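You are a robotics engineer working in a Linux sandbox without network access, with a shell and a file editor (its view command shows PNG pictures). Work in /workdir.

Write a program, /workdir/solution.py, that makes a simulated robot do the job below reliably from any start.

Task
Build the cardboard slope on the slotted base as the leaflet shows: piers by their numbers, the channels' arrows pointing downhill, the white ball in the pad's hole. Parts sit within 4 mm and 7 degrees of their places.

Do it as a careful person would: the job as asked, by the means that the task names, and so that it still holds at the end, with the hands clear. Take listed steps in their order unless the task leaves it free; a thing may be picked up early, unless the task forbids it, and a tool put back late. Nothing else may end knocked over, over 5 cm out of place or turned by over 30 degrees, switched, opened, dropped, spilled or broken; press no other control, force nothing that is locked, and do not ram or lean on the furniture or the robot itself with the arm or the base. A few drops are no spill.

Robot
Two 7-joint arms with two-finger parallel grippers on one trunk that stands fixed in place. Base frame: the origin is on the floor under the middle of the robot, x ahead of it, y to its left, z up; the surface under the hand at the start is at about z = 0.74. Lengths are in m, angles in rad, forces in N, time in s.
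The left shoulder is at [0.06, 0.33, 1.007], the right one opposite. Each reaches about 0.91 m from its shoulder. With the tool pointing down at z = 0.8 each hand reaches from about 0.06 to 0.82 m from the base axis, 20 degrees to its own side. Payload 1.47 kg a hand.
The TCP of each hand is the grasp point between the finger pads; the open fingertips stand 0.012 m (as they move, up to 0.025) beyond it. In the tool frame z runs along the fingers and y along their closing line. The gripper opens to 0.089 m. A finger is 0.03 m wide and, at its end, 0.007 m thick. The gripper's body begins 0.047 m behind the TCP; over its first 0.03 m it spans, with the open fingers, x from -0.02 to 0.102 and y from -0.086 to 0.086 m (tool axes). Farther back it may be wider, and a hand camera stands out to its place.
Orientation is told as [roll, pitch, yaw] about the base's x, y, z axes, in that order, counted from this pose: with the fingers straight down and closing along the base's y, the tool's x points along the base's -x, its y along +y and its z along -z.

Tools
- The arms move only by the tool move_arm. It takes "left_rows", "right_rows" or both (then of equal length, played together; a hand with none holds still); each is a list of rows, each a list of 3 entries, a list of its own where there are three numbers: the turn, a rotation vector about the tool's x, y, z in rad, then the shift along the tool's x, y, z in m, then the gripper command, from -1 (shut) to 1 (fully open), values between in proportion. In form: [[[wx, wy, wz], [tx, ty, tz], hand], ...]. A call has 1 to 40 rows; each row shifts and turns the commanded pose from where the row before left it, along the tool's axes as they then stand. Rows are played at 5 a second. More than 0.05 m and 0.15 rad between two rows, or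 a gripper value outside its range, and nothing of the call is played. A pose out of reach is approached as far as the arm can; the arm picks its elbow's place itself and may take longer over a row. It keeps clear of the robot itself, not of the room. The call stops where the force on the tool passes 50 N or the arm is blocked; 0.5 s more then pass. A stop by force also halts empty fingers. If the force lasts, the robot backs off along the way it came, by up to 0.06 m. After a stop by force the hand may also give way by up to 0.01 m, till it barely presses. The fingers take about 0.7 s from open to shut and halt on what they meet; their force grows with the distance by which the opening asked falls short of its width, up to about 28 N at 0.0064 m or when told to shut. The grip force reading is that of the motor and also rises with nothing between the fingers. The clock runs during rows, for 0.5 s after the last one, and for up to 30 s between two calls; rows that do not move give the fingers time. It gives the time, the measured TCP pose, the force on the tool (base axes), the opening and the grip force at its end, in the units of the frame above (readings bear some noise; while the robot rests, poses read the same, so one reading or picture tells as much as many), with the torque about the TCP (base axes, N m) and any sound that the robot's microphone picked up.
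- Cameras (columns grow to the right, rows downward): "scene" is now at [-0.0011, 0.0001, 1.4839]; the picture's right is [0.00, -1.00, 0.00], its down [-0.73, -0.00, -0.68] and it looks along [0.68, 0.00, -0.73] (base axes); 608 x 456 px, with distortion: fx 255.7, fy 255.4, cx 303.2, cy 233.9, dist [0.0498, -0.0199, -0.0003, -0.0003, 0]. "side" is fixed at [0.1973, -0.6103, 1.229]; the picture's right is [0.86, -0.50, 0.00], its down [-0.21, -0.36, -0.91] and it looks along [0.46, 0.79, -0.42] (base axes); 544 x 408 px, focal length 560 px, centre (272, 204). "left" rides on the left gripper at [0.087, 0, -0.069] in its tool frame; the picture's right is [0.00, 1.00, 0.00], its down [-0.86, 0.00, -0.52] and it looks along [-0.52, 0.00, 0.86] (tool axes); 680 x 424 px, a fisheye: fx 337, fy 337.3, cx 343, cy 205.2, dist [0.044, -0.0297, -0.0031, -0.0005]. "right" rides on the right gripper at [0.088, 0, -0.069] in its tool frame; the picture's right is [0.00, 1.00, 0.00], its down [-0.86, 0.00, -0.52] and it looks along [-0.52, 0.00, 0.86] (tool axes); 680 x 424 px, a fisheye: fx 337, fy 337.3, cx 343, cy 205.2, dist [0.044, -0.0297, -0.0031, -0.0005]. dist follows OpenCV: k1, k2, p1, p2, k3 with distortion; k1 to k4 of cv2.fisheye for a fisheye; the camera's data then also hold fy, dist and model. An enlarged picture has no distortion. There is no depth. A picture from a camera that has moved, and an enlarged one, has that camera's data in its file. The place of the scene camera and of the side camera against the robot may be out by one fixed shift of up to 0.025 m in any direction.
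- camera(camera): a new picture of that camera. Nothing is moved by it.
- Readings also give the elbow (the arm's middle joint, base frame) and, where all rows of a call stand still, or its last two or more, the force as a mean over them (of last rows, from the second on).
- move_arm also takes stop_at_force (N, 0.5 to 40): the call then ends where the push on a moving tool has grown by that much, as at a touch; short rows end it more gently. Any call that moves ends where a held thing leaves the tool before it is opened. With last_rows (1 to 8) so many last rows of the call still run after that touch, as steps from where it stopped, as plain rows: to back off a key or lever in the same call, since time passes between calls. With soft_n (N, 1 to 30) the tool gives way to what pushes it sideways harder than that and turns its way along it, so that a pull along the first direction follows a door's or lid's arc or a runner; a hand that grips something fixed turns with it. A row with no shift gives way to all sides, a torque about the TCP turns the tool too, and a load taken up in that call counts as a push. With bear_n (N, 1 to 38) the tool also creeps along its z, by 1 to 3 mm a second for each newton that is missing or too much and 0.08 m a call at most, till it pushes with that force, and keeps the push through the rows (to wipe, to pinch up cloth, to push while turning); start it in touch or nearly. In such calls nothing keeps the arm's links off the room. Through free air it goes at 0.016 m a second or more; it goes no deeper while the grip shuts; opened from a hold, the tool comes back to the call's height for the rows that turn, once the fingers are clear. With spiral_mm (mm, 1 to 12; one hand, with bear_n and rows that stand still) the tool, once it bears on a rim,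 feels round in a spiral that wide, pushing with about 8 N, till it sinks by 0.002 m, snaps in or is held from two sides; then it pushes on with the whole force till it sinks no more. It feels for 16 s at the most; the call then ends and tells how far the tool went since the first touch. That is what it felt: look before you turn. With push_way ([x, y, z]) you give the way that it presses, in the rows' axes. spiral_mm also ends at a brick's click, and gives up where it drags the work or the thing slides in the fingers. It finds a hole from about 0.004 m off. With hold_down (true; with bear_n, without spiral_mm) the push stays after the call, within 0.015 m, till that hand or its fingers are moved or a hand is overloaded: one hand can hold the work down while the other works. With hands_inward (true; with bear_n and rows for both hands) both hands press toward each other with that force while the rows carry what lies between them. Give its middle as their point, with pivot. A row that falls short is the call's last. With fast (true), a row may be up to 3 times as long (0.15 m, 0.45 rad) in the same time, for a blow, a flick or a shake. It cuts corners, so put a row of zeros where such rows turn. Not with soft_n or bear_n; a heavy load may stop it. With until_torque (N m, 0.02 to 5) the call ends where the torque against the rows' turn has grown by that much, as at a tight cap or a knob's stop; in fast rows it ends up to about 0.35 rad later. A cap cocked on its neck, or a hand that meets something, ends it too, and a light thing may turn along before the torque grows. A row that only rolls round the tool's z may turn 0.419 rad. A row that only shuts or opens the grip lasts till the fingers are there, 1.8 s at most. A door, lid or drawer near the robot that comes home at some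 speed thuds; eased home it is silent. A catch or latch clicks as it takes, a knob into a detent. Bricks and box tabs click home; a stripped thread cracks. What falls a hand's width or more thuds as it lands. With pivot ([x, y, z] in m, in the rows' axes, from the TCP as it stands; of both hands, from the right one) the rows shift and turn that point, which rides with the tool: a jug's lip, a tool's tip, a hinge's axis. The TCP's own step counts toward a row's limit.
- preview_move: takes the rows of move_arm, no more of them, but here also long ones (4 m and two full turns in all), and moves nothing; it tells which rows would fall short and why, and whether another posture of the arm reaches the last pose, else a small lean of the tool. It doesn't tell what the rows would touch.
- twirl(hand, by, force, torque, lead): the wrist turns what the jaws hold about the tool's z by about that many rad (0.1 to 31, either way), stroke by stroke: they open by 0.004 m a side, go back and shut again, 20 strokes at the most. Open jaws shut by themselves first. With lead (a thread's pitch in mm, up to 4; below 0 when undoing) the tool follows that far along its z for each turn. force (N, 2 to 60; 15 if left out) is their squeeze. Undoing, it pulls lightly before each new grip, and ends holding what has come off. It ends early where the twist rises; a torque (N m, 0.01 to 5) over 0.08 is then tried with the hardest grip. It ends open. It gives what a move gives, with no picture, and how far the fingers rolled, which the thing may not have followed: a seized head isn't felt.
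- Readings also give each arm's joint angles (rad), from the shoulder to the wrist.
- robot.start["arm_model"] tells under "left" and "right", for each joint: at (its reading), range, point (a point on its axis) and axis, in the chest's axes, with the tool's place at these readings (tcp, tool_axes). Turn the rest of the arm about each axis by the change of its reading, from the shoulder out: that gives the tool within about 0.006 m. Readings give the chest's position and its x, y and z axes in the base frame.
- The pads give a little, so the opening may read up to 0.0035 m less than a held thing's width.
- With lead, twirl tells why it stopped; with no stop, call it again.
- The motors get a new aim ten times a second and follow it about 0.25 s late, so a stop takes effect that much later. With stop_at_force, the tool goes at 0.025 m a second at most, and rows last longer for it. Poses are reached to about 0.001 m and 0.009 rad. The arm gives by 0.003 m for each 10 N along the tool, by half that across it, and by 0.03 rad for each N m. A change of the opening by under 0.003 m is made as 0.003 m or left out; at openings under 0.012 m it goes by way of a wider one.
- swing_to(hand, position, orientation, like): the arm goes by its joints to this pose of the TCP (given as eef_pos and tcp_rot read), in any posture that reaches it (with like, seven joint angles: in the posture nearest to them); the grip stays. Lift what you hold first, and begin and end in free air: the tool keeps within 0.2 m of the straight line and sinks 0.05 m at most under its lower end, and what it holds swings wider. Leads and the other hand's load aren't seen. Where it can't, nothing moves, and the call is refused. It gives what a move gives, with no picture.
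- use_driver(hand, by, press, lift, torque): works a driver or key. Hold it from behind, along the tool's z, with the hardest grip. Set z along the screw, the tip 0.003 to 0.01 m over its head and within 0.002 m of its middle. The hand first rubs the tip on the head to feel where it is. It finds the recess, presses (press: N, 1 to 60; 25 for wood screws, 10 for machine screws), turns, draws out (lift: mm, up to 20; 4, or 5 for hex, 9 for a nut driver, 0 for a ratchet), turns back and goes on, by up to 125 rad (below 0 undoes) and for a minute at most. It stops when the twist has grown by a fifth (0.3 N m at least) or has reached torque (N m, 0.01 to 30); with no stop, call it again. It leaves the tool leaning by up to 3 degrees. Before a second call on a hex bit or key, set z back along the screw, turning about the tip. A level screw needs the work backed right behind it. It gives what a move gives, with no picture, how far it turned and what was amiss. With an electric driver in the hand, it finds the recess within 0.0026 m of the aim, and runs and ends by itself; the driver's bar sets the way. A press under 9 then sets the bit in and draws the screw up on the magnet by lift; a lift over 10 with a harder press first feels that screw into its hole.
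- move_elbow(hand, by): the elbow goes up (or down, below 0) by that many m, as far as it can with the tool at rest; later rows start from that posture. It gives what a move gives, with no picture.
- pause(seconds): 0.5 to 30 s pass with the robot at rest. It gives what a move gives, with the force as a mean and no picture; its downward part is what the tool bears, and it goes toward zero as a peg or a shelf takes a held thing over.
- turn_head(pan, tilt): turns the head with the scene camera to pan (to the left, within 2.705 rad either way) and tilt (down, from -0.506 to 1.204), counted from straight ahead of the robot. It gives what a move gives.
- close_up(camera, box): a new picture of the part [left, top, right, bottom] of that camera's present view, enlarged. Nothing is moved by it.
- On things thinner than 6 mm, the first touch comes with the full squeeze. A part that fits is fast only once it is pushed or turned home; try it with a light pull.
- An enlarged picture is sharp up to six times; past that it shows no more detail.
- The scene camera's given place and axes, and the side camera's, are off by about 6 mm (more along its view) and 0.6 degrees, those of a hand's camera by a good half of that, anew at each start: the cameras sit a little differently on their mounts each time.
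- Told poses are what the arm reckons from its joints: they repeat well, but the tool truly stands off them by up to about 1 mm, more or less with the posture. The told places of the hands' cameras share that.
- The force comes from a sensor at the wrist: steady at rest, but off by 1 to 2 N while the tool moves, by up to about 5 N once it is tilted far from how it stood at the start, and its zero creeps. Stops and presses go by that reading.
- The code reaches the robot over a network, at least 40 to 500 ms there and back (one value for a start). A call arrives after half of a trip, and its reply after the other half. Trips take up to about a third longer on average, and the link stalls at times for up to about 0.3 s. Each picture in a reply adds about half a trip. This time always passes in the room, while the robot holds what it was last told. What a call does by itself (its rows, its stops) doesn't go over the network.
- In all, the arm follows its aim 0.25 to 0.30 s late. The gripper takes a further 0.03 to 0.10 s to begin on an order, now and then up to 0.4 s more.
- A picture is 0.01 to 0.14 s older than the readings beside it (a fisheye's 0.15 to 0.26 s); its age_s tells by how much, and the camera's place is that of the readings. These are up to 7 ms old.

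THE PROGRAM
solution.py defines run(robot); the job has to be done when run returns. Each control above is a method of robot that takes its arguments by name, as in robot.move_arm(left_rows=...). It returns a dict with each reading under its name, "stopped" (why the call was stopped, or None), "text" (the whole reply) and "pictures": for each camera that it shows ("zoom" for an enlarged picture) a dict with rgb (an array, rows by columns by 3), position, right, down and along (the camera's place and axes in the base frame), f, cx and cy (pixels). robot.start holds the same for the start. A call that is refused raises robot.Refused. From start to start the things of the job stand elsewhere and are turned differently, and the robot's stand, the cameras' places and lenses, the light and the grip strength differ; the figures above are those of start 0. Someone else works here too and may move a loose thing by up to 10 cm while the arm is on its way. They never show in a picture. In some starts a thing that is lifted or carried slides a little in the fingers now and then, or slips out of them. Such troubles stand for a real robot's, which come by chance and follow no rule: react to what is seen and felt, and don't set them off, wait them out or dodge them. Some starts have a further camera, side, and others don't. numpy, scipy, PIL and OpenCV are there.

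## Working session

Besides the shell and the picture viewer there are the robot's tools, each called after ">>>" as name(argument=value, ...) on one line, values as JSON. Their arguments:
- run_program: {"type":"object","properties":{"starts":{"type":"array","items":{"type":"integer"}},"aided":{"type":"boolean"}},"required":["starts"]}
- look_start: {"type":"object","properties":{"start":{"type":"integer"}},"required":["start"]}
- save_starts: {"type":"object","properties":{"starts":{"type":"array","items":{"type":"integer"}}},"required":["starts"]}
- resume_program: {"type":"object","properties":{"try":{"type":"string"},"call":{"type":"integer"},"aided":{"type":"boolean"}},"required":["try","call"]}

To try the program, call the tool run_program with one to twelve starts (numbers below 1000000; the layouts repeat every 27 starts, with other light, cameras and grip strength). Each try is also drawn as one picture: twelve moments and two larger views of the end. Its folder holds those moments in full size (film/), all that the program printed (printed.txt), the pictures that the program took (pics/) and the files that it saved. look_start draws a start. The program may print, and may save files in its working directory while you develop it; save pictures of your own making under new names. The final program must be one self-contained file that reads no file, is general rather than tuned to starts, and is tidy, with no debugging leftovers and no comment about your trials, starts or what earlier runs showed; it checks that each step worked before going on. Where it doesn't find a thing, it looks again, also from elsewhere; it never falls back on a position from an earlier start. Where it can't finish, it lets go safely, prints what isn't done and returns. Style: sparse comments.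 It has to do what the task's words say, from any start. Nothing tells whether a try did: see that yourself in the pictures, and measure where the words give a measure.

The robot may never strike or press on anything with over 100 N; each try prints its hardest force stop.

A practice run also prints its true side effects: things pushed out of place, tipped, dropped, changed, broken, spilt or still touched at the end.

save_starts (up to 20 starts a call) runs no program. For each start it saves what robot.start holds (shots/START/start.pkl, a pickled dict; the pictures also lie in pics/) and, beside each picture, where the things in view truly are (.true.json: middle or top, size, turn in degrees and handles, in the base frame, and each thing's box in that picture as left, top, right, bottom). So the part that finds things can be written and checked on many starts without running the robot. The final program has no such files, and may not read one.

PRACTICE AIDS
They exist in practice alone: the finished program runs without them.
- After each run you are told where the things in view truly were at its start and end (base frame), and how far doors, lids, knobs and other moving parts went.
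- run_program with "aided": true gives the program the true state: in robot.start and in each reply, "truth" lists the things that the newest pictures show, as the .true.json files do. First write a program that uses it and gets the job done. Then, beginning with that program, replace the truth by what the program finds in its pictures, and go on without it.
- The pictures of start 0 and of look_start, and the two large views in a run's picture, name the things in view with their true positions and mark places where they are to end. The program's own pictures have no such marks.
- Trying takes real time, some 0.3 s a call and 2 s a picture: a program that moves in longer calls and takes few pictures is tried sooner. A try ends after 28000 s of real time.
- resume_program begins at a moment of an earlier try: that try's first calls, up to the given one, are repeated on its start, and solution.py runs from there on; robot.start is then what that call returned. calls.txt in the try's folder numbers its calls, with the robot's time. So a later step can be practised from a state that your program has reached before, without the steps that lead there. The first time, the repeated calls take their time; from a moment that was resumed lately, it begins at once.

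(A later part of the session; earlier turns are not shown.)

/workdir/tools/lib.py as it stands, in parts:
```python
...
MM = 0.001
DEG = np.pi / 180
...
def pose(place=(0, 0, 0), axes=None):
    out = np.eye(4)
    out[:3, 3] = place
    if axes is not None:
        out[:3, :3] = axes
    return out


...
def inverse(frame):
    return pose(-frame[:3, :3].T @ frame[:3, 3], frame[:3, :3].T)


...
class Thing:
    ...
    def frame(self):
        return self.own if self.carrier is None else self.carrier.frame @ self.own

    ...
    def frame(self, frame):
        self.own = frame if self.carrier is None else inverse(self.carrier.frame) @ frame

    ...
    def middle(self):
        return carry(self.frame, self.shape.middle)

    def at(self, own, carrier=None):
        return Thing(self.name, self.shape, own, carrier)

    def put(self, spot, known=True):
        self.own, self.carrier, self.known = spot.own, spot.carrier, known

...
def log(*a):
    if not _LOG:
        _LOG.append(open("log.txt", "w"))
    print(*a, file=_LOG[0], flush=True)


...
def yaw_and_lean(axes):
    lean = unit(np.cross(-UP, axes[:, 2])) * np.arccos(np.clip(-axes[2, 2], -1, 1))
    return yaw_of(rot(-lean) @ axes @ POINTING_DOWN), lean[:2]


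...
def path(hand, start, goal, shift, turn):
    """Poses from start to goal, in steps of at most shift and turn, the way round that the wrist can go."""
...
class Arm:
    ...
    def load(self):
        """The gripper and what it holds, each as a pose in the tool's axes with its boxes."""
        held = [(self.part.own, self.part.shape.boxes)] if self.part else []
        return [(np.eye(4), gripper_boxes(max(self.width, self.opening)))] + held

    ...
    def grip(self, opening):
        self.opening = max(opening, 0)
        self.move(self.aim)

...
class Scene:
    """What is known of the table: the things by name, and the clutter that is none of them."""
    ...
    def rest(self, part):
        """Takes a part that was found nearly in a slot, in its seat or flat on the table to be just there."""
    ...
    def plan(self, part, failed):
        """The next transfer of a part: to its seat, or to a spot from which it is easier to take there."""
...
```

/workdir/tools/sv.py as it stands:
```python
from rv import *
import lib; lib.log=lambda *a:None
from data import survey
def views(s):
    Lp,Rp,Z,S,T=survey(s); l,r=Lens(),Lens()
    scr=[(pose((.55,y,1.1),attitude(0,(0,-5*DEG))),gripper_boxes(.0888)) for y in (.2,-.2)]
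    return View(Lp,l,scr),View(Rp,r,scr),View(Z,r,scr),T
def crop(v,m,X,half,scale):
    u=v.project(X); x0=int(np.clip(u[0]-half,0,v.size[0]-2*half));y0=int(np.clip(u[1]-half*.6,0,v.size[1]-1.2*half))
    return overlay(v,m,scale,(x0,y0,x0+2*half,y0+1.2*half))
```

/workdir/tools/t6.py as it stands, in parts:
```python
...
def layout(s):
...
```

```bash
cd /workdir && cat tools/tf.py tools/f.sh tools/brief.py tools/ed.py tools/build.py tools/st.py; ls runs | tail -30; ls tools
```

```text
from st import *
import time
def fallen(path):
    d,n=path.split('/')[-2],int(path[-7:-4])
    name,point,truth,frames=pickle.load(open(path,'rb'))
    vs,W=state(d,n)
    for v,f in zip(vs,frames): v.frame=f
    part=W.pop(name); part=part.at(part.frame)
    for t in W.values(): t.known=True
    return vs,part,list(W.values()),point,truth,W
def tr(truth,part):
    w={'pi':'pier','ba':'backstop','lo':'channel','up':'channel','pa':'pad'}[part.name[:2]]
    r=[t for t in truth or [] if w in t['name'] and 'holder' not in t['name'] and 'centre' in t and (part.name not in CARDS or abs(max(t['size'])*1000-max(HEIGHTS[part.name],52))<.5)]
    return min(r,key=lambda t:np.linalg.norm(part.middle-t['centre'])) if r else None
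if __name__=='__main__':
    ims=[]
    for p in sys.argv[2:]:
        vs,part,others,point,truth,W=fallen(p)
        t0=time.time()
        G=[W['base'].frame@seat(part.name)]+([W['holder'].frame@x for x in HOLDER_SLOTS] if part.name in CARDS and 'holder' in W else [])
        search_fallen(vs,part,others,point,G); F=search_fallen.ranks
        t=tr(truth,F[0]); tilt=lambda f:int(round(np.arccos(np.clip(f.frame[2,2],-1,1))/DEG))
        alt=[f for f in F if not f.is_at(F[0],4,10)][:1]
        print(p.split('runs/')[-1][:-4].replace('start','s'),part.name[:2]+part.name[-1],'%.1fs'%(time.time()-t0),'%.2f'%F[0].fit,'e%.0f'%np.abs((F[0].middle-t['centre'])*1000).max() if t else '-','t%d/%s'%(tilt(F[0]),t and t['tilt']),'far%.0f'%(np.linalg.norm(point[:2]-t['centre'][:2])*1000) if t else '',*['alt %.2f r%.2f t%d'%(f.fit,f.rank/F[0].rank,tilt(f)) for f in alt])
        if sys.argv[1]!='-':
            m=fit(vs,[F[0]],{F[0]:play(0,0)},others,(1.5,))
            ims+=[overlay(v,m,420/v.size[0]) for v in vs]
            if sys.argv[1]=='e': ims+=[cv2.resize(np.dstack([np.uint8(127+127*stray_cardboard(v,others))]*3),ims[-3+0].shape[1::-1]) for v in vs]
    if ims: mont(ims,'/workdir/view/a.png',3,1.0)
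f () 
{ 
    awk -v a="$2" -v b="$3" '{ if (match($0,/^    #[0-9]+/)) n=substr($1,2)+0; if (n>=a && n<=b) print }' runs/$1/log.txt | grep -v " view " | sed 's/  */ /g' | cut -c1-${4:-170}
}
import sys,glob,re
def nm(n): return {'pier':'P'+n[-1],'pad':'pad','back':'B','lowe':'lo','uppe':'up','ball':'ball'}[n[:4].strip()]
for d in sorted(glob.glob('/workdir/runs/'+sys.argv[1]+'*'),key=lambda d:(d.split('_')[0],int(d.split('start')[-1]))):
    print(d.split('/')[-1],end=':')
    try: L=open(d+'/log.txt').read().splitlines()
    except Exception: print('no log'); continue
    t='';v=''
    for l in L:
        m=re.match(r'    #(\d+) (\d+)s',l)
        if m: t='#'+m.group(1); T=m.group(2)
        m=re.match(r'    #(\d+) view (\d+)',l)
        if m: v=m.group(2)
        if l.startswith('=='):
            m=re.match(r'== (.*) (left|right) cost ([\d.]+)',l); to=l.split(' to ')[1][0]; c=float(m.group(3))
            print(' %s:%s%s%s'%(nm(m.group(1)),m.group(2)[0].upper(),'%.0f'%c if c>12 else '','' if to=='b' else '>'+to),end='')
        elif 'SPIRAL' in l: print('~',end='')
        elif l.startswith('NOTE test drop'): print('\n   DROP'+l.split()[-2],end='')
        elif l.startswith('NOTE unwind'): pass
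        elif l.startswith('  fallen'):
            m=re.match(r'  fallen (.*?) ([\d.]+) \[[^\]]*\] \[[^\]]*\](?: vs truth \[([^\]]*)\] (.*))?',l)
            tr=eval(m.group(4)) if m.group(4) else None
            e=max(abs(float(x)) for x in m.group(3).split()) if tr else -1
            print(' {f%03d %s e%.0f%s}'%(int(v)-2,m.group(2),e,' t%d z%d'%(tr['tilt'],tr['centre'][2]*1000) if tr and e<15 else ''),end='')
        elif l.startswith(('SETBACK','STUCK','NOTE')):
            x=re.sub(r'the (pier \d|pad|backstop|lower channel|upper channel|ball) ?','',l); x=re.sub(r'^(SETBACK|STUCK) (pier \d|pad|backstop|lower channel|upper channel|ball) ',lambda m:'STUCK ' if m.group(1)=='STUCK' else '',x)
            x=re.sub(r'the (left|right) arm was stopped.*the force on.*','touch',x).replace('slipped from the fingers','slip').replace("isn't where it was",'gone').replace('NOTE poor fit in hand','poor').replace('the fingers missed','missed').replace('; the commanded pose is now the measured one','')
            print(' [%s %s]'%(t,re.sub(' +',' ',x).strip()[:90]),end='')
        elif 'TEXT' in l and 'short' in l: print(' [%s short]'%t,end='')
        elif 'inspect' in l and len(sys.argv)>2:
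            m=re.search(r'part ([\d.]+) \[([^\]]*)\] \[([^\]]*)\]',l); w=[abs(float(x)) for x in m.group(2).split()]; a=[abs(float(x)) for x in m.group(3).split()]
            if float(m.group(1))<0.55 or max(w)>3.2 or max(a)>3.2: print(' <%s>'%re.sub(' +',' ',m.group(0)[5:]),end='')
    print('',t,T+'s')
    p=open(d+'/printed.txt').read().strip()
    if 'Traceback' in p: print('   PRINTED',p[-600:])
def sub(path, old, new, count=1):
    path='/workdir/src/'+path
    s=open(path).read()
    assert old in s, (path, old[:60])
    open(path,'w').write(s.replace(old,new,count))
def between(path, a, b, new):
    path='/workdir/src/'+path
    s=open(path).read()
    i=s.index(a); j=s.index(b,i) if b else len(s)
    open(path,'w').write(s[:i]+new+s[j:])
import glob,sys,re
def source(final=False,upto='zz'):
    out=''
    for f in sorted(glob.glob('/workdir/src/*.py')):
        name=f.split('/')[-1]
        if name>upto or (final and 'dbg' in name): continue
        out+=open(f).read()
    if final: out=''.join(l for l in out.splitlines(True) if '#DBG' not in l)
    return out.rstrip('\n')+'\n'
if __name__=='__main__':
    if 'lib' not in sys.argv: open('/workdir/solution.py','w').write(source('final' in sys.argv))
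    open('/workdir/tools/lib.py','w').write(source())
from rv import *
import lib; lib.log=lambda *a:None
def shape_of(n):
    return {'base':BASE,'holder':HOLDER,'pad':PAD,'ball':BALL}.get(n) or CARDS.get(n) or (LEAFLET if n.startswith('leaf') else CHANNEL)
def state(run,n):
    d=(glob.glob('/workdir/runs/'+run) or glob.glob('/workdir/runs/'+run+'*'))[0]
    tag,nums,th=pickle.load(open(d+'/s%03d.pkl'%n,'rb'))
    W={a:Thing(a,shape_of(a),f) for a,f,c in th}
    for a,f,c in th:
        if c in W: W[a].own, W[a].carrier = inverse(W[c].frame) @ f, W[c]
    return [loadv(run+'/',k) if False else loadv(run,k) for k in nums],W
def show(run,n,names=None,size=450):
    vs,W=state(run,n); T=[t for t in W.values() if names is None or t.name in names]
    m=fit(vs,T,{T[0]:play(0,0)},list(W.values()),(1.5,))
    return [overlay(v,m,size/v.size[0]) for v in vs]
if __name__=='__main__':
    ims=[]
    for a in sys.argv[2:]:
        r,n=a.split(':'); ims+=show(r,int(n))
    mont(ims,'/workdir/view/a.png',int(sys.argv[1]),1.0)
019_start5
019_start6
019_start7
019_start8
019_start9
020_start24
021_start24
022_start14
022_start2
022_start6
022_start9
023_start14
024_start14
024_start15
024_start16
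024_start17
024_start18
024_start19
024_start20
024_start21
024_start22
024_start23
024_start24
024_start25
025_start16
025_start17
025_start18
025_start19
025_start21
025_start22
__pycache__
brief.py
build.py
cal1.py
cal2.py
cal3.py
cal4.py
cam.py
data.py
downs.py
draw.py
ed.py
f.sh
j3.py
lay.py
lay2.py
lay3.py
lib.py
m1.py
m2.py
m3.py
mont.py
probe12.py
probe_lib.py
pv.py
rv.py
st.py
summ.py
sv.py
t1.py
t10.py
t11.py
t12.py
t13.py
t14.py
t15.py
t2.py
t3.py
t4.py
t5.py
t6.py
t7.py
t8.py
t9.py
tf.py
v12.py
```

```bash
cd /workdir && python tools/brief.py 019 | cut -c1-330; python tools/brief.py 024 | cut -c1-330
```

```text
019_start1: P1:L~ P2:L P3:L P4:L~ pad:R~ B:L [#162 slip] {f061 0.26 e4 t0 z788} {f064 0.32 e154} {f070 0.25 e171} {f074 0.05 e408} [#207 STUCK can't be found] lo:R up:L ball:R #273 548s
019_start2: P1:L P2:L~ P3:L P4:L~ pad:R B:L~ lo:R up:R ball:R #236 416s
019_start3: P1:L P2:L P3:L~ P4:L pad:R~ B:L~ lo:R up:R ball:R #248 445s
019_start5: P1:L P2:L~ P3:L P4:L~~ pad:R [#145 gone] pad:R B:L~ lo:R [#202 the left arm fell short] lo:R up:R ball:R #263 530s
019_start6: P1:L P2:L P3:L P4:L~ pad:R B:L~ lo:R up:R ball:R #234 411s
019_start7: P1:L~ P2:L P3:L P4:L~ pad:R~ B:L~ lo:R up:R ball:R #242 443s
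019_start8: P1:L [#44 poor pier 1 0.49]~~~ [#82 won't go in] {f037 0.68 e2 t90 z784} P1:L [#103 poor pier 1 0.33]~~~ [#146 won't go in] {f061 0.71 e1 t90 z784} P1:R14 [#168 poor pier 1 0.28] [#178 the right arm fell short] {f071 0.71 e2 t90 z784} P1:L14 [#200 poor pier 1 0.48]~~~ [#243 won't go in] {f095 0.68 e2 t90 z784} P1:R14
019_start9: P1:L P2:L P3:L~ P4:L~ pad:R B:L~ lo:R up:L ball:R #231 440s
019_start10: P1:L P2:L P3:L [#89 slip] {f035 0.57 e2 t12 z781} P3:L~ P4:L [#131 the left arm fell short] P4:L~ pad:R~ B:L lo:R~ up:R ball:R #284 512s
019_start11: P1:L P2:L P3:L P4:L~~ pad:R B:L~ lo:R up:R ball:R #243 447s
019_start12: P1:L~ P2:L P3:L P4:L~ pad:R B:L~ lo:R~~~ [#215 won't go in] lo:R13 up:R ball:R #278 582s
019_start13: P1:L~ P2:L~ P3:L P4:L~ pad:R~ B:L~~ lo:R [#198 the right arm fell short] lo:R up:R ball:R #258 551s
024_start14: P1:L P2:L P3:L P4:L~ pad:R~ B:L~ lo:R up:R ball:R #238 428s
024_start15: P1:L P2:L P3:L~ P4:L pad:R~ B:L lo:R up:L [#204 slip] up:L ball:R #256 496s
024_start16: P1:L P2:L P3:L P4:L~ pad:R~ B:L lo:R up:R ball:R #231 434s
024_start17: P1:L P2:L P3:L P4:L pad:R~ B:L~ lo:R up:R ball:R #229 407s
024_start18: P1:L~ P2:L P3:L P4:L~ pad:R B:L lo:R up:R ball:R #237 400s
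024_start19: P1:L~ P2:L P3:L P4:L pad:R~ B:L~ lo:R up:L31 ball:R #237 466s
024_start20: P1:L~ P2:L P3:L P4:L~ pad:R~ B:L lo:R up:R25 [#198 gone] up:R25~~~ ball:R #276 514s
024_start21: P1:L P2:L P3:R~ P4:L pad:R~ B:R~ lo:R up:R ball:R #236 440s
024_start22: P1:L~ P2:L~ P3:L P4:L pad:R~ B:L lo:R up:R ball:R #230 463s
024_start23: P1:L P2:L P3:L P4:L pad:R~ B:L~ lo:R up:R ball:R #229 426s
024_start24: P1:L P2:L P3:L~ P4:L pad:R B:L~ lo:R up:R [#191 gone] up:R ball:R303 #244 522s
024_start25: P1:L~ P2:L P3:L P4:L pad:R~ B:L lo:L up:L ball:R #231 424s
```

```bash
cd /workdir && python tools/brief.py 025 | cut -c1-420; grep -h "review" runs/024_*/log.txt | sed 's/  */ /g' | awk '{print}' | sort | head -120 | cut -c1-80
```

```text
025_start16: P1:L
   DROP6 [#42 slip] {f019 0.94 e2 t90 z761} {f022 0.96 e2 t90 z761} P1:L21 P2:L
   DROP9 [#95 slip] {f040 0.89 e1 t105 z754} {f043 0.95 e1 t105 z754} P2:R21 P3:L
   DROP6 [#160 slip] {f061 0.91 e1 t90 z743} {f064 0.89 e2 t90 z743} P3:L161>t [#192 touch] P3:L157>t [#211 missed] {f079 0.9 e2 t90 z743} P3:L161>t [#235 touch] P3:L153>t [#254 missed] {f094 0.9 e2 t90 z743} P3:R164>t [#284 missed] {f104 0.89 e2 t90 z743} P3:R165>t [#315 missed] {f114 0.89 e2 t90 z743} P3:L170>t [#339 touch] P3:L160>t [#350 touch] [#352 STUCK won't go in its place] P4:L
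   DROP0 [#368 slip] {f134 0.46 e0 t11 z773} P4:L pad:R
   DROP0 [#422 slip] pad:R~ B:L
   DROP8 [#471 slip] {f166 0.97 e1 t80 z770} [#486 STUCK there is no way to grip] lo:R
   DROP0 [#501 slip] lo:R [#531 didn't stay in its place] lo:L103 [#546 gone] lo:R102 [#561 gone] lo:L103 [#578 gone] lo:R104 [#594 gone] lo:R104 [#609 gone] [#621 STUCK won't go in its place] up:R
   DROP7 [#635 slip] {f230 0.51 e3 t72 z755} [#653 STUCK there is no way to grip] ball:R
   DROP9 [#668 slip] ball:R #701 1548s
025_start17: P1:L
   DROP10 [#41 slip] {f019 0.91 e1 t0 z798} P2:L
   DROP12 [#62 slip] {f029 0.98 e1 t90 z761} P2:R54>t [#91 slip] {f039 0.97 e1 t90 z743} P2:R20 P3:L
   DROP11 [#144 slip] [#146 NOTE review pier 1 0.80 [-1.4 0. 0.1] [ 0.8 -5.7 -1.6]] {f057 0.91 e1 t4 z798} P1:L {f069 0.97 e1 t58 z773} P3:R20 P4:L
   DROP3 [#233 slip] [#236 NOTE review pier 2 0.96 [-0.8 0.1 1. ] [-0.3 -3.6 5.4]] {f087 0.93 e0 t4 z790} P2:R~ {f101 0.4 e0 t0 z769} [#287 STUCK there is no way to grip] pad:R
   DROP2 [#302 slip] pad:R~ B:L
   DROP2 [#348 slip] {f125 0.4 e1 t0 z776} B:L lo:R
   DROP16 [#406 slip] {f143 0.76 e6 t4 z764} [#422 STUCK there is no way to grip] up:R21>t up:L [#446 touch] up:L [#458 touch] up:R [#469 touch] up:R [#479 touch] up:L [#494 missed] up:L [#516 missed] up:L [#538 missed] up:L [#555 touch] up:R [#566 touch] up:R [#576 gone] [#579 STUCK won't go in its place] ball:R
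   DROP6 [#596 slip] ball:R #627 1145s
025_start18: P1:L
   DROP5 [#42 slip] {f019 0.97 e1 t90 z761} {f022 0.95 e1 t90 z761} P1:R22 P2:L
   DROP10 [#98 slip] {f040 0.89 e1 t15 z795} P2:L P3:L
   DROP4 [#150 slip] {f058 0.67 e1 t0 z788} P3:L P4:L
   DROP10 [#202 slip] {f076 0.98 e1 t0 z781} P4:R pad:R
   DROP7 [#255 slip] {f095 1.0 e1 t0 z770} pad:L B:L
   DROP9 [#306 slip] {f110 0.94 e1 t90 z762} B:L54>t B:R21~ lo:R
   DROP4 [#376 slip] lo:R up:R
   DROP2 [#417 slip] up:R ball:R
   DROP23 [#460 slip] #475 900s
025_start19: P1:L
   DROP3 [#41 slip] {f019 0.79 e2 t0 z798} P1:L P2:L
   DROP6 [#85 slip] {f037 0.85 e2 t0 z784} P2:L P3:L
   DROP9 [#136 slip] {f055 0.96 e2 t42 z784} P3:L P4:L
   DROP9 [#184 slip] {f073 0.73 e2 t90 z766} [#200 STUCK there is no way to grip] pad:R
   DROP6 [#215 slip] pad:L B:L
   DROP6 [#264 slip] {f096 0.69 e2 t0 z788} B:L~ lo:R
   DROP10 [#324 slip] {f116 0.94 e2 t10 z792} up:L [#350 missed] up:L
   DROP28 [#372 slip] {f134 0.96 e2 t8 z836} ball:R
   DROP21 [#404 slip] #426 916s
025_start21: P1:L
   DROP10 [#41 slip] {f019 0.91 e0 t0 z798} P2:L
   DROP9 [#66 slip] {f029 0.7 e1 t68 z761} P2:L60>t P2:R20~ P3:R
   DROP0 [#139 slip] {f051 0.61 e1 t0 z776} P3:L P4:L
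   DROP0 [#192 slip] {f069 0.3 e1 t11 z773} {f072 0.28 e1 t11 z773} {f076 0.0 e117} [#239 STUCK can't be found] pad:R
   DROP8 [#252 slip] {f091 1.0 e1 t0 z770} pad:R~ B:R
   DROP11 [#302 slip] {f107 0.99 e1 t1 z789} B:R lo:R
   DROP10 [#352 slip] {f125 0.96 e1 t26 z797} lo:R up:R [#392 gone] up:R
   DROP11 [#417 slip] {f149 0.75 e1 t90 z755} [#432 STUCK there is no way to grip] ball:R
   DROP17 [#448 slip] ball:R #481 1029s
025_start22: P1:L
   DROP6 [#43 slip] {f019 0.73 e1 t90 z784} {f022 0.74 e1 t90 z784} [#57 STUCK there is no way to grip] P2:L
   DROP13 [#69 slip] {f028 0.99 e1 t112 z780} P2:L16 P3:L
   DROP10 [#114 slip] [#116 NOTE review pier 2 0.71 [ 2.8 -0.2 0.6] [-0.4 5.4 -0.6]] {f046 0.5 e20} P2:L [#138 missed] {f052 0.49 e20} P2:L [#160 missed] {f058 0.51 e20} P2:L [#175 gone] {f064 0.51 e20} P2:L [#195 missed] {f070 0.79 e1 t1 z790} {f074 0.93 e1 t37 z779} P3:R17 P4:L
   DROP10 [#257 slip] {f092 0.95 e0 t180 z763} {f095 0.97 e0 t180 z763} [#283 STUCK there is no way to grip] pad:R
   DROP8 [#298 slip] {f106 0.99 e1 t0 z766} B:L
   DROP13 [#327 slip] {f116 0.97 e1 t89 z762} B:R21 lo:R
   DROP11 [#380 slip] {f134 0.94 e1 t10 z792} lo:L up:R
   DROP8 [#430 slip] {f150 0.96 e2 t27 z754} up:L30 [#461 missed] up:L [#489 didn't stay in its place] {f171 0.93 e1 t28 z802} up:L~ [#528 didn't stay in its place] {f185 0.95 e1 t29 z802} up:L~ [#567 didn't stay in its place] {f199 0.76 e6 t29 z802} [#583 STUCK there is no way to grip] ball:R
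   DROP3 [#598 slip] ball:R #635 1462s
 review backstop 0.95 [ 0.1 -0. -0.2] [-0.1 -0.1 -1.5]
 review backstop 0.95 [-0.4 0.3 -0.4] [0.1 1.7 0.1]
 review backstop 0.95 [-0.4 0.3 -1.2] [ 0.3 -1.3 0. ]
 review backstop 0.96 [ 0.2 0.1 -0.2] [-0.1 0.6 0.3]
 review backstop 0.96 [-0. 0.1 -0.3] [-0.2 0.8 0.1]
 review backstop 0.96 [-0.1 -0.4 -0.2] [-0. -0. -1.3]
 review backstop 0.96 [-0.1 0.2 -0.2] [-0.1 0.3 -1.2]
 review backstop 0.96 [-0.2 -0.2 -0.1] [ 0.2 -0.5 0.1]
 review backstop 0.96 [-0.2 0. -0.2] [0. 0.7 0.3]
 review backstop 0.96 [-0.6 -0. -0.1] [ 0.2 -0.3 -0.5]
 review backstop 0.96 [-0.7 -0. -0.1] [ 0.2 -0.5 -0.5]
 review backstop 0.97 [-0. -0.1 -0.4] [ 0. -0.7 0.2]
 review backstop 0.97 [-0. 0. -0.] [0.2 0.7 0.2]
 review backstop 0.97 [-0.2 -0. -0.1] [ 0. -0.3 -0.2]
 review backstop 0.98 [-0.1 0.2 -0.2] [0.4 0.8 0.5]
 review ball 0.96 [-0.1 -0.5 0.2] [0. 0. 0.]
 review ball 0.96 [0.3 0.1 0.2] [ 0. -0. -0.]
 review ball 0.97 [ 0. -0.3 0.3] [-0. -0. -0.]
 review ball 0.97 [ 0. -0.6 0.2] [-0. -0. -0.]
 review ball 0.97 [ 0.3 -0.1 0.2] [-0. 0. -0.]
 review ball 0.97 [-0.1 0.1 0.2] [-0. -0. 0.]
 review ball 0.97 [-0.1 0.2 0.2] [-0. -0. 0.]
 review ball 0.98 [-0.1 0. 0.1] [ 0. -0. 0.]
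 review ball 1.00 [-0. -0.4 0.3] [-0. -0. -0.]
 review ball 1.00 [-0.2 -0.2 0.1] [-0. -0. 0.]
 review ball 1.00 [-0.2 -0.5 0.2] [ 0. -0. -0.]
 review ball 1.00 [3.3 1.1 2.3] [ 0. -0. -0.]
 review lower channel 0.92 [ 0.5 0.6 -0.1] [ 1.8 -0.3 -0. ]
 review lower channel 0.94 [ 0.5 -0.1 0.3] [ 1.6 -0.1 0.4]
 review lower channel 0.94 [-0.1 -0.1 -0.4] [ 0.9 -0.7 0.3]
 review lower channel 0.94 [-0.3 0.1 -0.1] [ 2.3 -0.4 0.3]
 review lower channel 0.95 [ 0.2 0.3 -0.1] [ 1.3 -0.4 -0.3]
 review lower channel 0.95 [0.7 0.2 0. ] [ 1.4 -0.4 -0.2]
 review lower channel 0.96 [ 0.3 0.4 -0.2] [ 1.2 -0.5 -0.3]
 review lower channel 0.96 [-0.4 0.3 0. ] [ 1.7 -0.4 0.2]
 review lower channel 0.96 [-0.5 -0.2 0. ] [ 0.5 -0.2 0.1]
 review lower channel 0.96 [0.9 0.6 0.2] [ 2.4 -0.2 0.1]
 review lower channel 0.97 [ 0.3 0.1 -0.1] [ 1.8 -0.4 -0. ]
 review lower channel 0.97 [-0.2 0.2 0.1] [ 1.6 -0.2 0.3]
 review lower channel 0.98 [ 1. -0.1 -0.2] [ 1.2 -0.4 0.1]
 review lower channel 0.98 [-0.7 0.3 -0.3] [ 1.7 -0.5 0.2]
 review lower channel 0.98 [0.8 0.6 0.1] [ 1.5 0. -0.2]
 review pad 0.92 [ 0.3 -0.2 -0.1] [ 0.8 -0.5 0.4]
 review pad 0.93 [-0. 0.5 -0.1] [ 0.1 -0.4 -0.1]
 review pad 0.95 [-0.1 -0.1 -0.1] [0.9 0.2 0.3]
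 review pad 0.95 [-0.2 -0.2 -0.1] [ 0.5 -0.7 -0.2]
 review pad 0.96 [-0.1 0.4 -0.1] [ 0.2 -0.7 -0.1]
 review pad 0.96 [-0.5 -0.3 -0.1] [ 0.7 0. -0.3]
 review pad 0.96 [-0.7 -0.4 0.1] [ 0.5 -0.1 -0.5]
 review pad 0.97 [-0.1 -0.3 0. ] [ 0. 0.1 -0.4]
 review pad 0.97 [-0.1 0.2 -0. ] [ 0. -0.9 -0. ]
 review pad 0.97 [-0.2 -0. -0.1] [ 0.3 -0.8 -0.7]
 review pad 0.97 [-0.2 0.6 -0. ] [-0. -0.8 -0. ]
 review pad 0.97 [-0.3 -0.2 0.1] [ 0.6 0.2 -0.1]
 review pad 0.97 [-0.3 0.5 -0.1] [ 0.1 -0.5 0.1]
 review pad 0.98 [ 0. -0.4 0. ] [-0.1 -0.3 -0.4]
 review pad 0.98 [-0. -0.1 -0. ] [ 0.5 0.1 -0.1]
 review pier 1 0.89 [-0.2 0. -0.3] [ 0.1 0.3 -1.4]
 review pier 1 0.89 [0.8 0.3 0.6] [-0.1 0.3 -1.1]
 review pier 1 0.91 [-0.1 0.1 -0.1] [-0. -0.6 -0.8]
 review pier 1 0.92 [ 0.5 0.1 -0.2] [-0.4 -0.1 -1.8]
 review pier 1 0.92 [ 0.6 0. -0.3] [-0.4 0.4 -2.2]
 review pier 1 0.92 [-0.1 -0.2 0.2] [-0.2 -0.3 -0.8]
 review pier 1 0.92 [-0.2 0. 0.2] [-0.2 -1. -0.6]
 review pier 1 0.95 [-0.2 -0. -0.1] [ 0. -0.3 -0.2]
 review pier 1 0.95 [-1.4 0.1 0.7] [ 0.6 -4.2 -1.9]
 review pier 1 0.96 [-0. 0.2 0. ] [ 0.4 -0. -0.9]
 review pier 1 0.96 [-0.1 0.1 0.2] [ 0.2 0.3 -0.8]
 review pier 1 0.96 [-1. -0.1 -0.3] [ 0. 0.3 -0.2]
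 review pier 1 0.96 [-1.6 -0.3 -0.4] [ 0.4 -0.7 -1.8]
 review pier 1 0.98 [ 0.2 0.1 -0.2] [ 0.3 0.3 -0.7]
 review pier 1 0.98 [ 0.9 -0.2 -0.3] [ 0.6 -0.7 0.4]
 review pier 2 0.81 [-0.5 -0.1 0.4] [ 0.2 -0.4 -1.5]
 review pier 2 0.88 [ 0.2 -0.2 0.3] [ 0.4 -0.3 0.2]
 review pier 2 0.94 [-0.5 0.1 0.6] [ 0.3 -0.6 -2.1]
 review pier 2 0.94 [-1. -0. 0.3] [0. 1.5 0.6]
 review pier 2 0.97 [ 0.6 -0.4 0.9] [-0. 0.7 -2. ]
 review pier 2 0.97 [-0.7 0.1 0.5] [ 0.1 1.8 -0.7]
 review pier 2 0.97 [-1.5 -0.4 0.2] [0.2 1. 0.9]
 review pier 2 0.98 [ 1.3 -0. 0.2] [-0.2 -1.1 0.7]
 review pier 2 0.98 [-0.8 -0. 0.2] [0.1 1.8 1.6]
 review pier 2 0.98 [-0.9 -0.1 -0. ] [0.3 0.4 1.7]
 review pier 2 0.98 [0.4 0.2 0.3] [-0.2 -1.5 2.6]
 review pier 2 0.98 [0.8 0.2 0.5] [-0.1 -0.8 1.4]
 review pier 2 0.98 [0.9 0. 0.1] [-0.1 -1.4 -0.2]
 review pier 2 1.00 [-1.2 -0. 0.3] [0.2 0.7 0.2]
 review pier 2 1.00 [1.5 0.1 0.1] [-0.1 -1.2 -0.7]
 review pier 3 0.88 [ 0.6 0.2 -0.1] [0. 0.6 0.2]
 review pier 3 0.89 [ 0.6 -0.1 -0.2] [-0.1 -0.3 -1. ]
 review pier 3 0.89 [ 0.7 -0.1 -0.3] [-0. -0.1 0.6]
 review pier 3 0.89 [ 1. -0.1 -0.6] [-0.1 0.4 -0.6]
 review pier 3 0.91 [ 0.1 -0.1 -0.3] [ 0.1 -0.8 0.3]
 review pier 3 0.91 [-0.9 -0.2 -0.4] [ 0.3 1.2 -0.6]
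 review pier 3 0.93 [ 1.5 0.1 -2.3] [ 0. 0.7 -0.1]
 review pier 3 0.93 [-0.4 -0.1 -1.5] [ 0.1 -0.5 -0.7]
 review pier 3 0.93 [-1.4 0.2 -0.9] [-0.2 -0.6 -1.1]
 review pier 3 0.94 [ 1. 0.1 -1.3] [-0. -0.3 -0.3]
 review pier 3 0.94 [-0.7 -0.2 -0.5] [-0.2 1.2 -0.4]
 review pier 3 0.94 [-1. -0.3 -0.6] [0.1 1.3 0.1]
 review pier 3 0.95 [-0. 0.1 -0.6] [ 0.2 0.6 -0.9]
 review pier 3 0.96 [-0.8 -0.3 -0.4] [0.2 1.7 0.3]
 review pier 3 0.96 [-1.6 -0. -1. ] [-0. -0.3 -0.3]
 review pier 4 0.87 [-0.5 -0.1 -0. ] [-0.1 0.6 0. ]
 review pier 4 0.89 [ 0.1 -0.1 0. ] [ 0. -0.6 0.6]
 review pier 4 0.89 [-0.4 -0. -0.4] [ 0.4 1.7 -0.1]
 review pier 4 0.92 [ 0.1 -0.4 -0.3] [-0.5 -1.7 -0.7]
 review pier 4 0.92 [ 0.5 0.1 -0. ] [ 0.6 2.6 -0.3]
 review pier 4 0.93 [-0.3 -0. 0.3] [-0.1 -0.9 0.4]
 review pier 4 0.93 [0. 0.1 0.2] [-0.4 -1.7 -0.3]
 review pier 4 0.94 [ 0.6 0.2 -0.1] [ 0.6 2.9 -0.4]
 review pier 4 0.95 [ 0.8 -0.1 0.2] [-0. 0.1 0.7]
 review pier 4 0.95 [-0.2 -0. 0.1] [-0.1 -0.9 0.3]
 review pier 4 0.95 [-0.2 -0.1 -0.2] [0.4 0.5 0.3]
 review pier 4 0.97 [ 0.1 0.3 -0.4] [-0.6 -0.9 -0.3]
 review pier 4 0.97 [ 0.6 -0.1 -0. ] [ 0.7 0.5 -0.3]
 review pier 4 0.97 [-0. 0. -0.1] [ 0.4 0.4 -0.6]
 review pier 4 0.97 [-0.3 -0.1 -0.1] [ 0.7 0.8 -0.3]
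 review upper channel 0.86 [-0.5 0.3 -0.1] [ 0.6 -0.1 0.2]
 review upper channel 0.90 [-0.2 0.1 -0. ] [ 0.3 -0.2 0.3]
 review upper channel 0.91 [ 0.7 -0.3 0.4] [0.5 0. 0.2]
```

```bash
cd /workdir && ls view | head -50; ls start0/pics; ls runs | head -20
```

```text
a.png
b.png
c.png
cl0.png
cl1.png
cl10.png
cl11.png
cl12.png
cl13.png
cl14.png
cl15.png
cl16.png
cl17.png
cl18.png
cl19.png
cl2.png
cl20.png
cl21.png
cl22.png
cl23.png
cl24.png
cl25.png
cl26.png
cl3.png
cl4.png
cl5.png
cl6.png
cl7.png
cl8.png
cl9.png
lay0.pkl
lay1.pkl
lay10.pkl
lay11.pkl
lay12.pkl
lay13.pkl
lay14.pkl
lay15.pkl
lay16.pkl
lay17.pkl
lay18.pkl
lay19.pkl
lay2.pkl
lay20.pkl
lay21.pkl
lay22.pkl
lay23.pkl
lay24.pkl
lay25.pkl
lay26.pkl
000_left.json
000_left.png
000_right.json
000_right.png
000_scene.json
000_scene.png
000_side.json
000_side.png
003_start1
004_start0
005_start0
006_start0
007_start0
008_start0
009_start0
009_start1
009_start10
009_start11
009_start2
009_start3
009_start4
009_start5
009_start6
009_start7
009_start8
009_start9
010_start12
010_start13
```

View /workdir/start0/pics/000_scene.png

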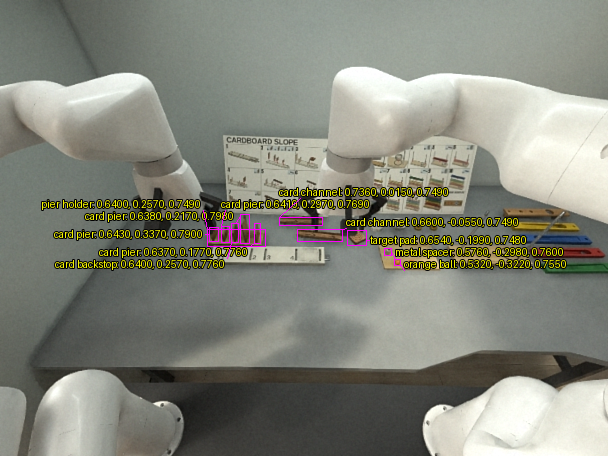

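```bash
cd /workdir && ls runs/ | head -8; ls runs/00[1-5]*/pics | head -60; ls view | grep -v -E "^(cl|lay)"
```

```text
003_start1
004_start0
005_start0
006_start0
007_start0
008_start0
009_start0
009_start1
runs/003_start1/pics:
000_left.json
000_left.png
000_right.json
000_right.png
000_scene.json
000_scene.png
000_side.json
000_side.png

runs/004_start0/pics:
000_left.json
000_left.png
000_right.json
000_right.png
000_scene.json
000_scene.png
000_side.json
000_side.png
001_zoom.json
001_zoom.png
002_zoom.json
002_zoom.png
003_zoom.json
003_zoom.png
004_zoom.json
004_zoom.png
005_zoom.json
005_zoom.png
006_zoom.json
006_zoom.png
007_zoom.json
007_zoom.png
009_zoom.json
009_zoom.png

runs/005_start0/pics:
000_left.json
000_left.png
000_right.json
000_right.png
000_scene.json
000_scene.png
000_side.json
000_side.png
003_left.json
003_left.png
005_zoom.json
005_zoom.png
007_zoom.json
007_zoom.png
010_zoom.json
010_zoom.png
012_left.json
012_left.png
013_zoom.json
013_zoom.png
017_zoom.json
017_zoom.png
a.png
b.png
c.png
summ.txt
```

```bash
cd /workdir && python -c "
from PIL import Image
import glob
fs=sorted(glob.glob('runs/004_start0/pics/00[1-7]_zoom.png'))
ims=[Image.open(f).convert('RGB') for f in fs]
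print([i.size for i in ims])
W=Image.new('RGB',(1500,760))
for k,i in enumerate(ims[:6]):
    i.thumbnail((500,380)); W.paste(i,((k%3)*500,(k//3)*380))
W.save('view/a.png')
"
```

```text
[(544, 408), (544, 408), (544, 408), (544, 408), (544, 408), (544, 408), (544, 408)]
```

View /workdir/view/a.png

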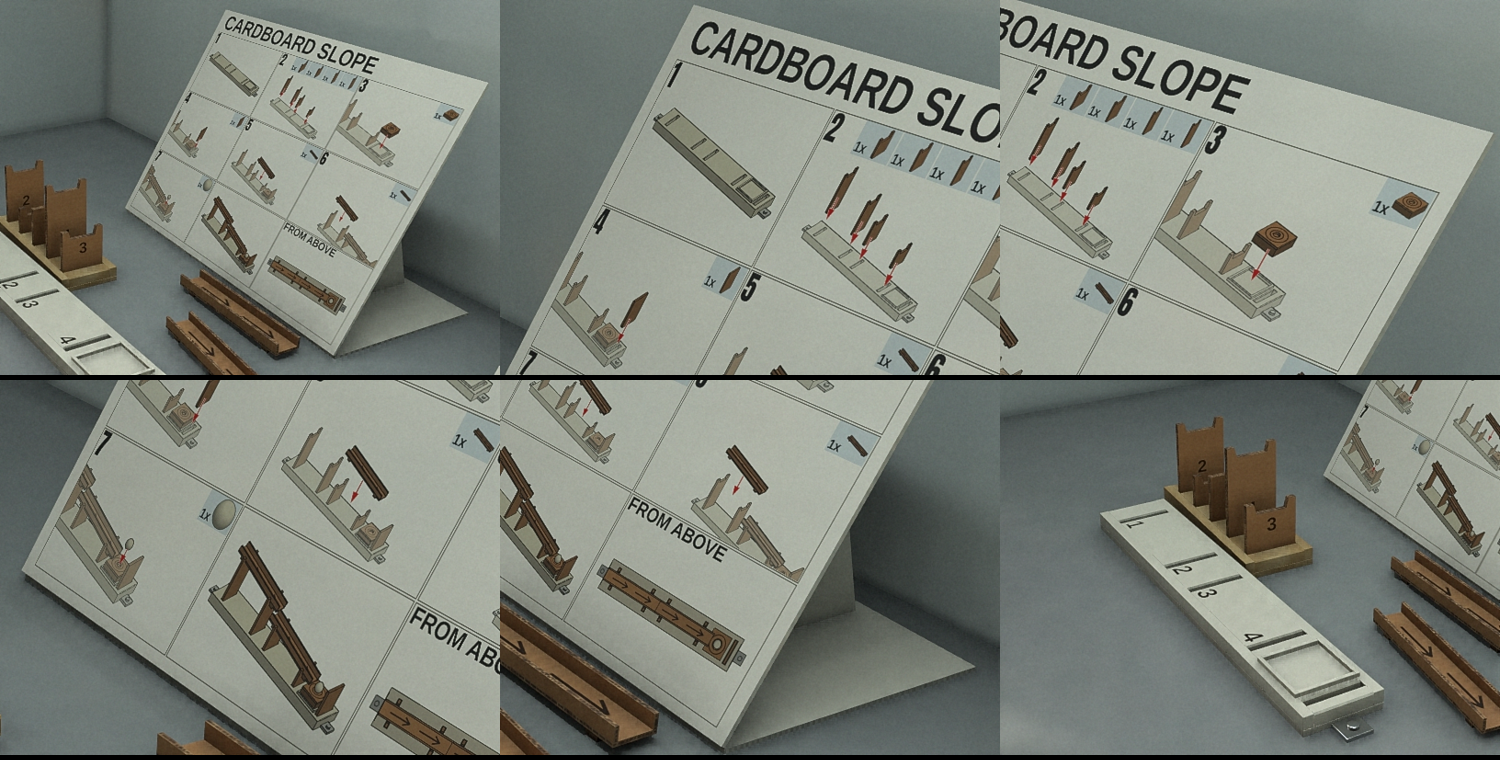

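```bash
cd /workdir/tools && cat t6.py; cat rv.py; cat pv.py; python -c "
import pickle
d=pickle.load(open('../view/lay16.pkl','rb')); print(type(d), [type(x) for x in d] if not isinstance(d,dict) else d.keys())"
```

```text
from sv import *
import time
def layout(s):
    T=survey(s)[4]
    K,cl=pickle.load(open('/workdir/view/lay%d.pkl'%s,'rb')); K=dict(K)
    S=Scene()
    def put(n,f,c=None):
        S[n].put(S[n].at(f))
        if c: S[n].put(S[n].at(inverse(c.frame)@f,c))
    put('base',K['base']);put('leaflet 1',K['leaf0']);put('leaflet 2',K['leaf1'])
    def tf(t,z=TABLE): return flat(*t['centre'][:2],t['yaw']*DEG,z)
    ch=[]
    for t in sorted(T,key=lambda t:t['name']!='pier holder'):
        n=t['name']
        if n=='pier holder': put('holder',tf(t))
        if n in('card pier','card backstop'):
            k=[k for k,h in HEIGHTS.items() if abs(h-t['size'][2]*1000)<.4][0]; put(k,tf(t,.746),S['holder'])
        if n=='card channel': ch.append(tf(t))
        if n=='target pad': put('pad',tf(t))
        if n=='white ball': put('ball',flat(*t['centre'][:2],0,.7495))
    ch.sort(key=lambda f:f[0,3])
    put('lower channel',ch[0]);put('upper channel',ch[1])
    keep=np.ones(len(cl),bool)
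    for t in S.others(): keep&=box_distance(carry(inverse(t.frame),cl),t.shape.boxes)>.02
    S.clutter=cl[keep]
    return S
def run_plan(S,n,verbose=True):
    part=S[n]; out=''
    for k in range(4):
        p=S.plan(part,[])
        if not p: out+=n+' NONE '; break
        y,l=yaw_and_lean((part.frame@p.grip.tool)[:3,:3]); y2,l2=yaw_and_lean((p.goal.frame@p.grip.tool)[:3,:3])
        out+='%s:%s%.0f w%.0f l%.0f/%.0f%s '%(n[0]+n[-1],p.hand[0].upper(),p.cost,p.grip.width*1000,np.linalg.norm(l)/DEG,np.linalg.norm(l2)/DEG,{'base':'','holder':'>H','table':'>T'}[getattr(p.goal.carrier,'name','table')])
        part.put(p.goal)
        if part.carrier is S["base"]: break
    part.put(S.seat(part))
    return out
if __name__=='__main__':
  for s in map(int,sys.argv[1:]):
    S=layout(s); t0=time.time(); print(s,end=' ')
    for n in ORDER:
        if n=='lower channel': S.name_channels()
        print(run_plan(S,n),end='')
    print('%.1fs'%(time.time()-t0))
import sys,pickle,glob; sys.path.insert(0,'/workdir/tools')
from lib import *
from draw import overlay
from mont import mont
def loadv(run,n,lens=None):
    hand,p,frame,gains,screens=pickle.load(open((glob.glob('/workdir/runs/'+run) or glob.glob('/workdir/runs/'+run+'*'))[0]+'/v%03d.pkl'%n,'rb'))
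    p['rgb']=cv2.imdecode(p['rgb'],1)
    if lens is None: lens=Lens(); lens.frame=frame; lens.gains=gains
    v=View(p,lens,screens); v.hand=hand
    return v
def tonepic(v,k,lo,hi): return np.dstack([((v.tones[k]-lo)/(hi-lo)*255).clip(0,255).astype(np.uint8)]*3)
if __name__=='__main__':
    mont([loadv(sys.argv[1],int(n)).rgb for n in sys.argv[4:]],'/workdir/view/a.png',int(sys.argv[2]),float(sys.argv[3]))
# two views of each fallen state, small
from tf import *
ims=[]
for p in sys.argv[1:]:
    r,n=p.split(':'); vs,part,others,point,truth,W=fallen('/workdir/runs/%s/f%03d.pkl'%(r,int(n)))
    ims+=[cv2.resize(np.ascontiguousarray(v.rgb),(320,320),interpolation=cv2.INTER_AREA) for v in (vs[0],vs[2])]
mont(ims,'/workdir/view/a.png',4,1.0)
<class 'tuple'> [<class 'list'>, <class 'numpy.ndarray'>]
```

```bash
cd /workdir/tools && cat > fs.py <<'E'
# cache the scenes of all fallen states (found pose included) for planner tests
from tf import *
import os,re
if __name__=='__main__':
  out=pickle.load(open('../view/fs.pkl','rb')) if os.path.exists('../view/fs.pkl') else {}
  for d in sorted(sum([glob.glob('../runs/%s_*'%r) for r in sys.argv[1:]],[])):
    v=None
    for l in open(d+'/log.txt'):
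        m=re.match(r'    #(\d+) view (\d+)',l)
        if m: v=int(m.group(2))
        m=re.match(r'  fallen (.*?) ([\d.]+) \[([^\]]*)\] \[([^\]]*)\]',l)
        if m and float(m.group(2))>0.35:
            fr=pose(np.array(m.group(3).split(),float)*MM,Rotation.from_euler('xyz',np.array(m.group(4).split(),float)*DEG).as_matrix())
            try: tag,nums,th=pickle.load(open(d+'/s%03d.pkl'%(v-2),'rb'))
            except Exception as e: print(e); continue
            out['%s:%d'%(d.split('/')[-1].replace('start','s'),v-2)]=(int(d.split('start')[-1]),m.group(1),fr,th)
  pickle.dump(out,open('../view/fs.pkl','wb')); print(len(out))
E
cat > tp.py <<'E'
# planner on cached fallen states
from t6 import *
import lib; lib.log=lambda *a:None
def scene_of(rec):
    s,name,fr,th=rec
    S=Scene()
    for a,f,c in th: S[a].put(S[a].at(f))
    for a,f,c in th:
        if c in S.things: S[a].put(S[a].at(inverse(S[c].frame)@f,S[c]))
    S[name].put(S[name].at(fr)); S.rest(S[name])
    cl=layout(s%27).clutter if s%27 in range(27) else np.zeros((0,3)); S.clutter=cl
    return S,S[name]
def tilt(f): return np.arccos(np.clip(f[2,2],-1,1))/DEG
def desc(part,p):
    if not p: return 'NONE'
    y,l=yaw_and_lean((part.frame@p.grip.tool)[:3,:3]); y2,l2=yaw_and_lean((p.goal.frame@p.grip.tool)[:3,:3])
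    return '%s%.0f w%.0f l%.0f/%.0f%s t%.0f'%(p.hand[0].upper(),p.cost,p.grip.width*1000,np.linalg.norm(l)/DEG,np.linalg.norm(l2)/DEG,{'base':'','holder':'>H','table':'>T'}[getattr(p.goal.carrier,'name','table')],tilt(p.goal.frame))
if __name__=='__main__':
    D=pickle.load(open('../view/fs.pkl','rb'))
    lim=float(sys.argv[1]); keys=sys.argv[2:] or list(D)
    for k in keys:
        S,part=scene_of(D[k]); t0=time.time(); p=S.plan(part,[])
        if not p or p.cost>lim: print(k,part.name,'t%.0f z%.0f'%(tilt(part.frame),part.middle[2]*1000),desc(part,p),'%.1fs'%(time.time()-t0),flush=True)
E
python build.py lib; python fs.py 019 022 023 025 && time python tp.py 36
```

```text
Traceback (most recent call last):
  File "/workdir/tools/fs.py", line 8, in <module>
    for l in open(d+'/log.txt'):
             ~~~~^^^^^^^^^^^^^^
FileNotFoundError: [Errno 2] No such file or directory: '../runs/023_start14/log.txt'
```

```bash
cd /workdir/tools && python fs.py 019 022 025 && time python tp.py 36
```

```text
102
019_s8:183 pad t175 z769 NONE 0.3s
022_s14:74 pier 4 t179 z768 NONE 6.4s
022_s2:19 pier 1 t180 z798 L56 w52 l50/40>T t90 3.5s
022_s2:41 pier 2 t179 z806 L56 w52 l41/50>T t90 5.1s
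022_s2:81 pier 3 t180 z776 L56 w52 l40/50>T t90 4.7s
022_s2:129 backstop t180 z788 R56 w52 l40/50>T t90 5.2s
022_s6:90 backstop t180 z770 R56 w52 l40/50>T t90 4.9s
022_s9:115 upper channel t139 z757 NONE 0.2s
025_s16:61 pier 3 t90 z743 L161 w52 l30/30>T t90 4.7s
025_s16:64 pier 3 t90 z743 L161 w52 l30/30>T t90 4.1s
025_s16:79 pier 3 t90 z743 L161 w52 l30/30>T t90 4.2s
025_s16:94 pier 3 t90 z743 L160 w52 l30/30>T t90 4.3s
025_s16:104 pier 3 t90 z743 L161 w52 l30/30>T t90 4.1s
025_s16:114 pier 3 t90 z743 L160 w52 l30/30>T t90 4.5s
025_s16:166 backstop t80 z771 NONE 3.0s
025_s16:230 upper channel t96 z757 NONE 0.3s
025_s17:29 pier 2 t90 z762 R54 w52 l10/10>T t90 5.7s
025_s17:101 pier 4 t179 z769 NONE 5.6s
025_s17:143 lower channel t175 z770 NONE 0.2s
025_s18:110 backstop t89 z763 L54 w52 l11/10>T t90 6.0s
025_s19:73 pier 4 t90 z766 NONE 5.1s
025_s21:29 pier 2 t66 z762 R64 w52 l17/40>T t90 4.0s
025_s21:149 upper channel t90 z755 NONE 0.2s
025_s22:19 pier 1 t90 z784 NONE 2.3s
025_s22:22 pier 1 t90 z784 NONE 2.6s
025_s22:92 pier 4 t180 z762 NONE 5.0s
025_s22:95 pier 4 t180 z762 NONE 4.5s
025_s22:199 upper channel t151 z808 NONE 0.2s
real	1m54.284s
user	1m53.542s
sys	0m0.174s
```

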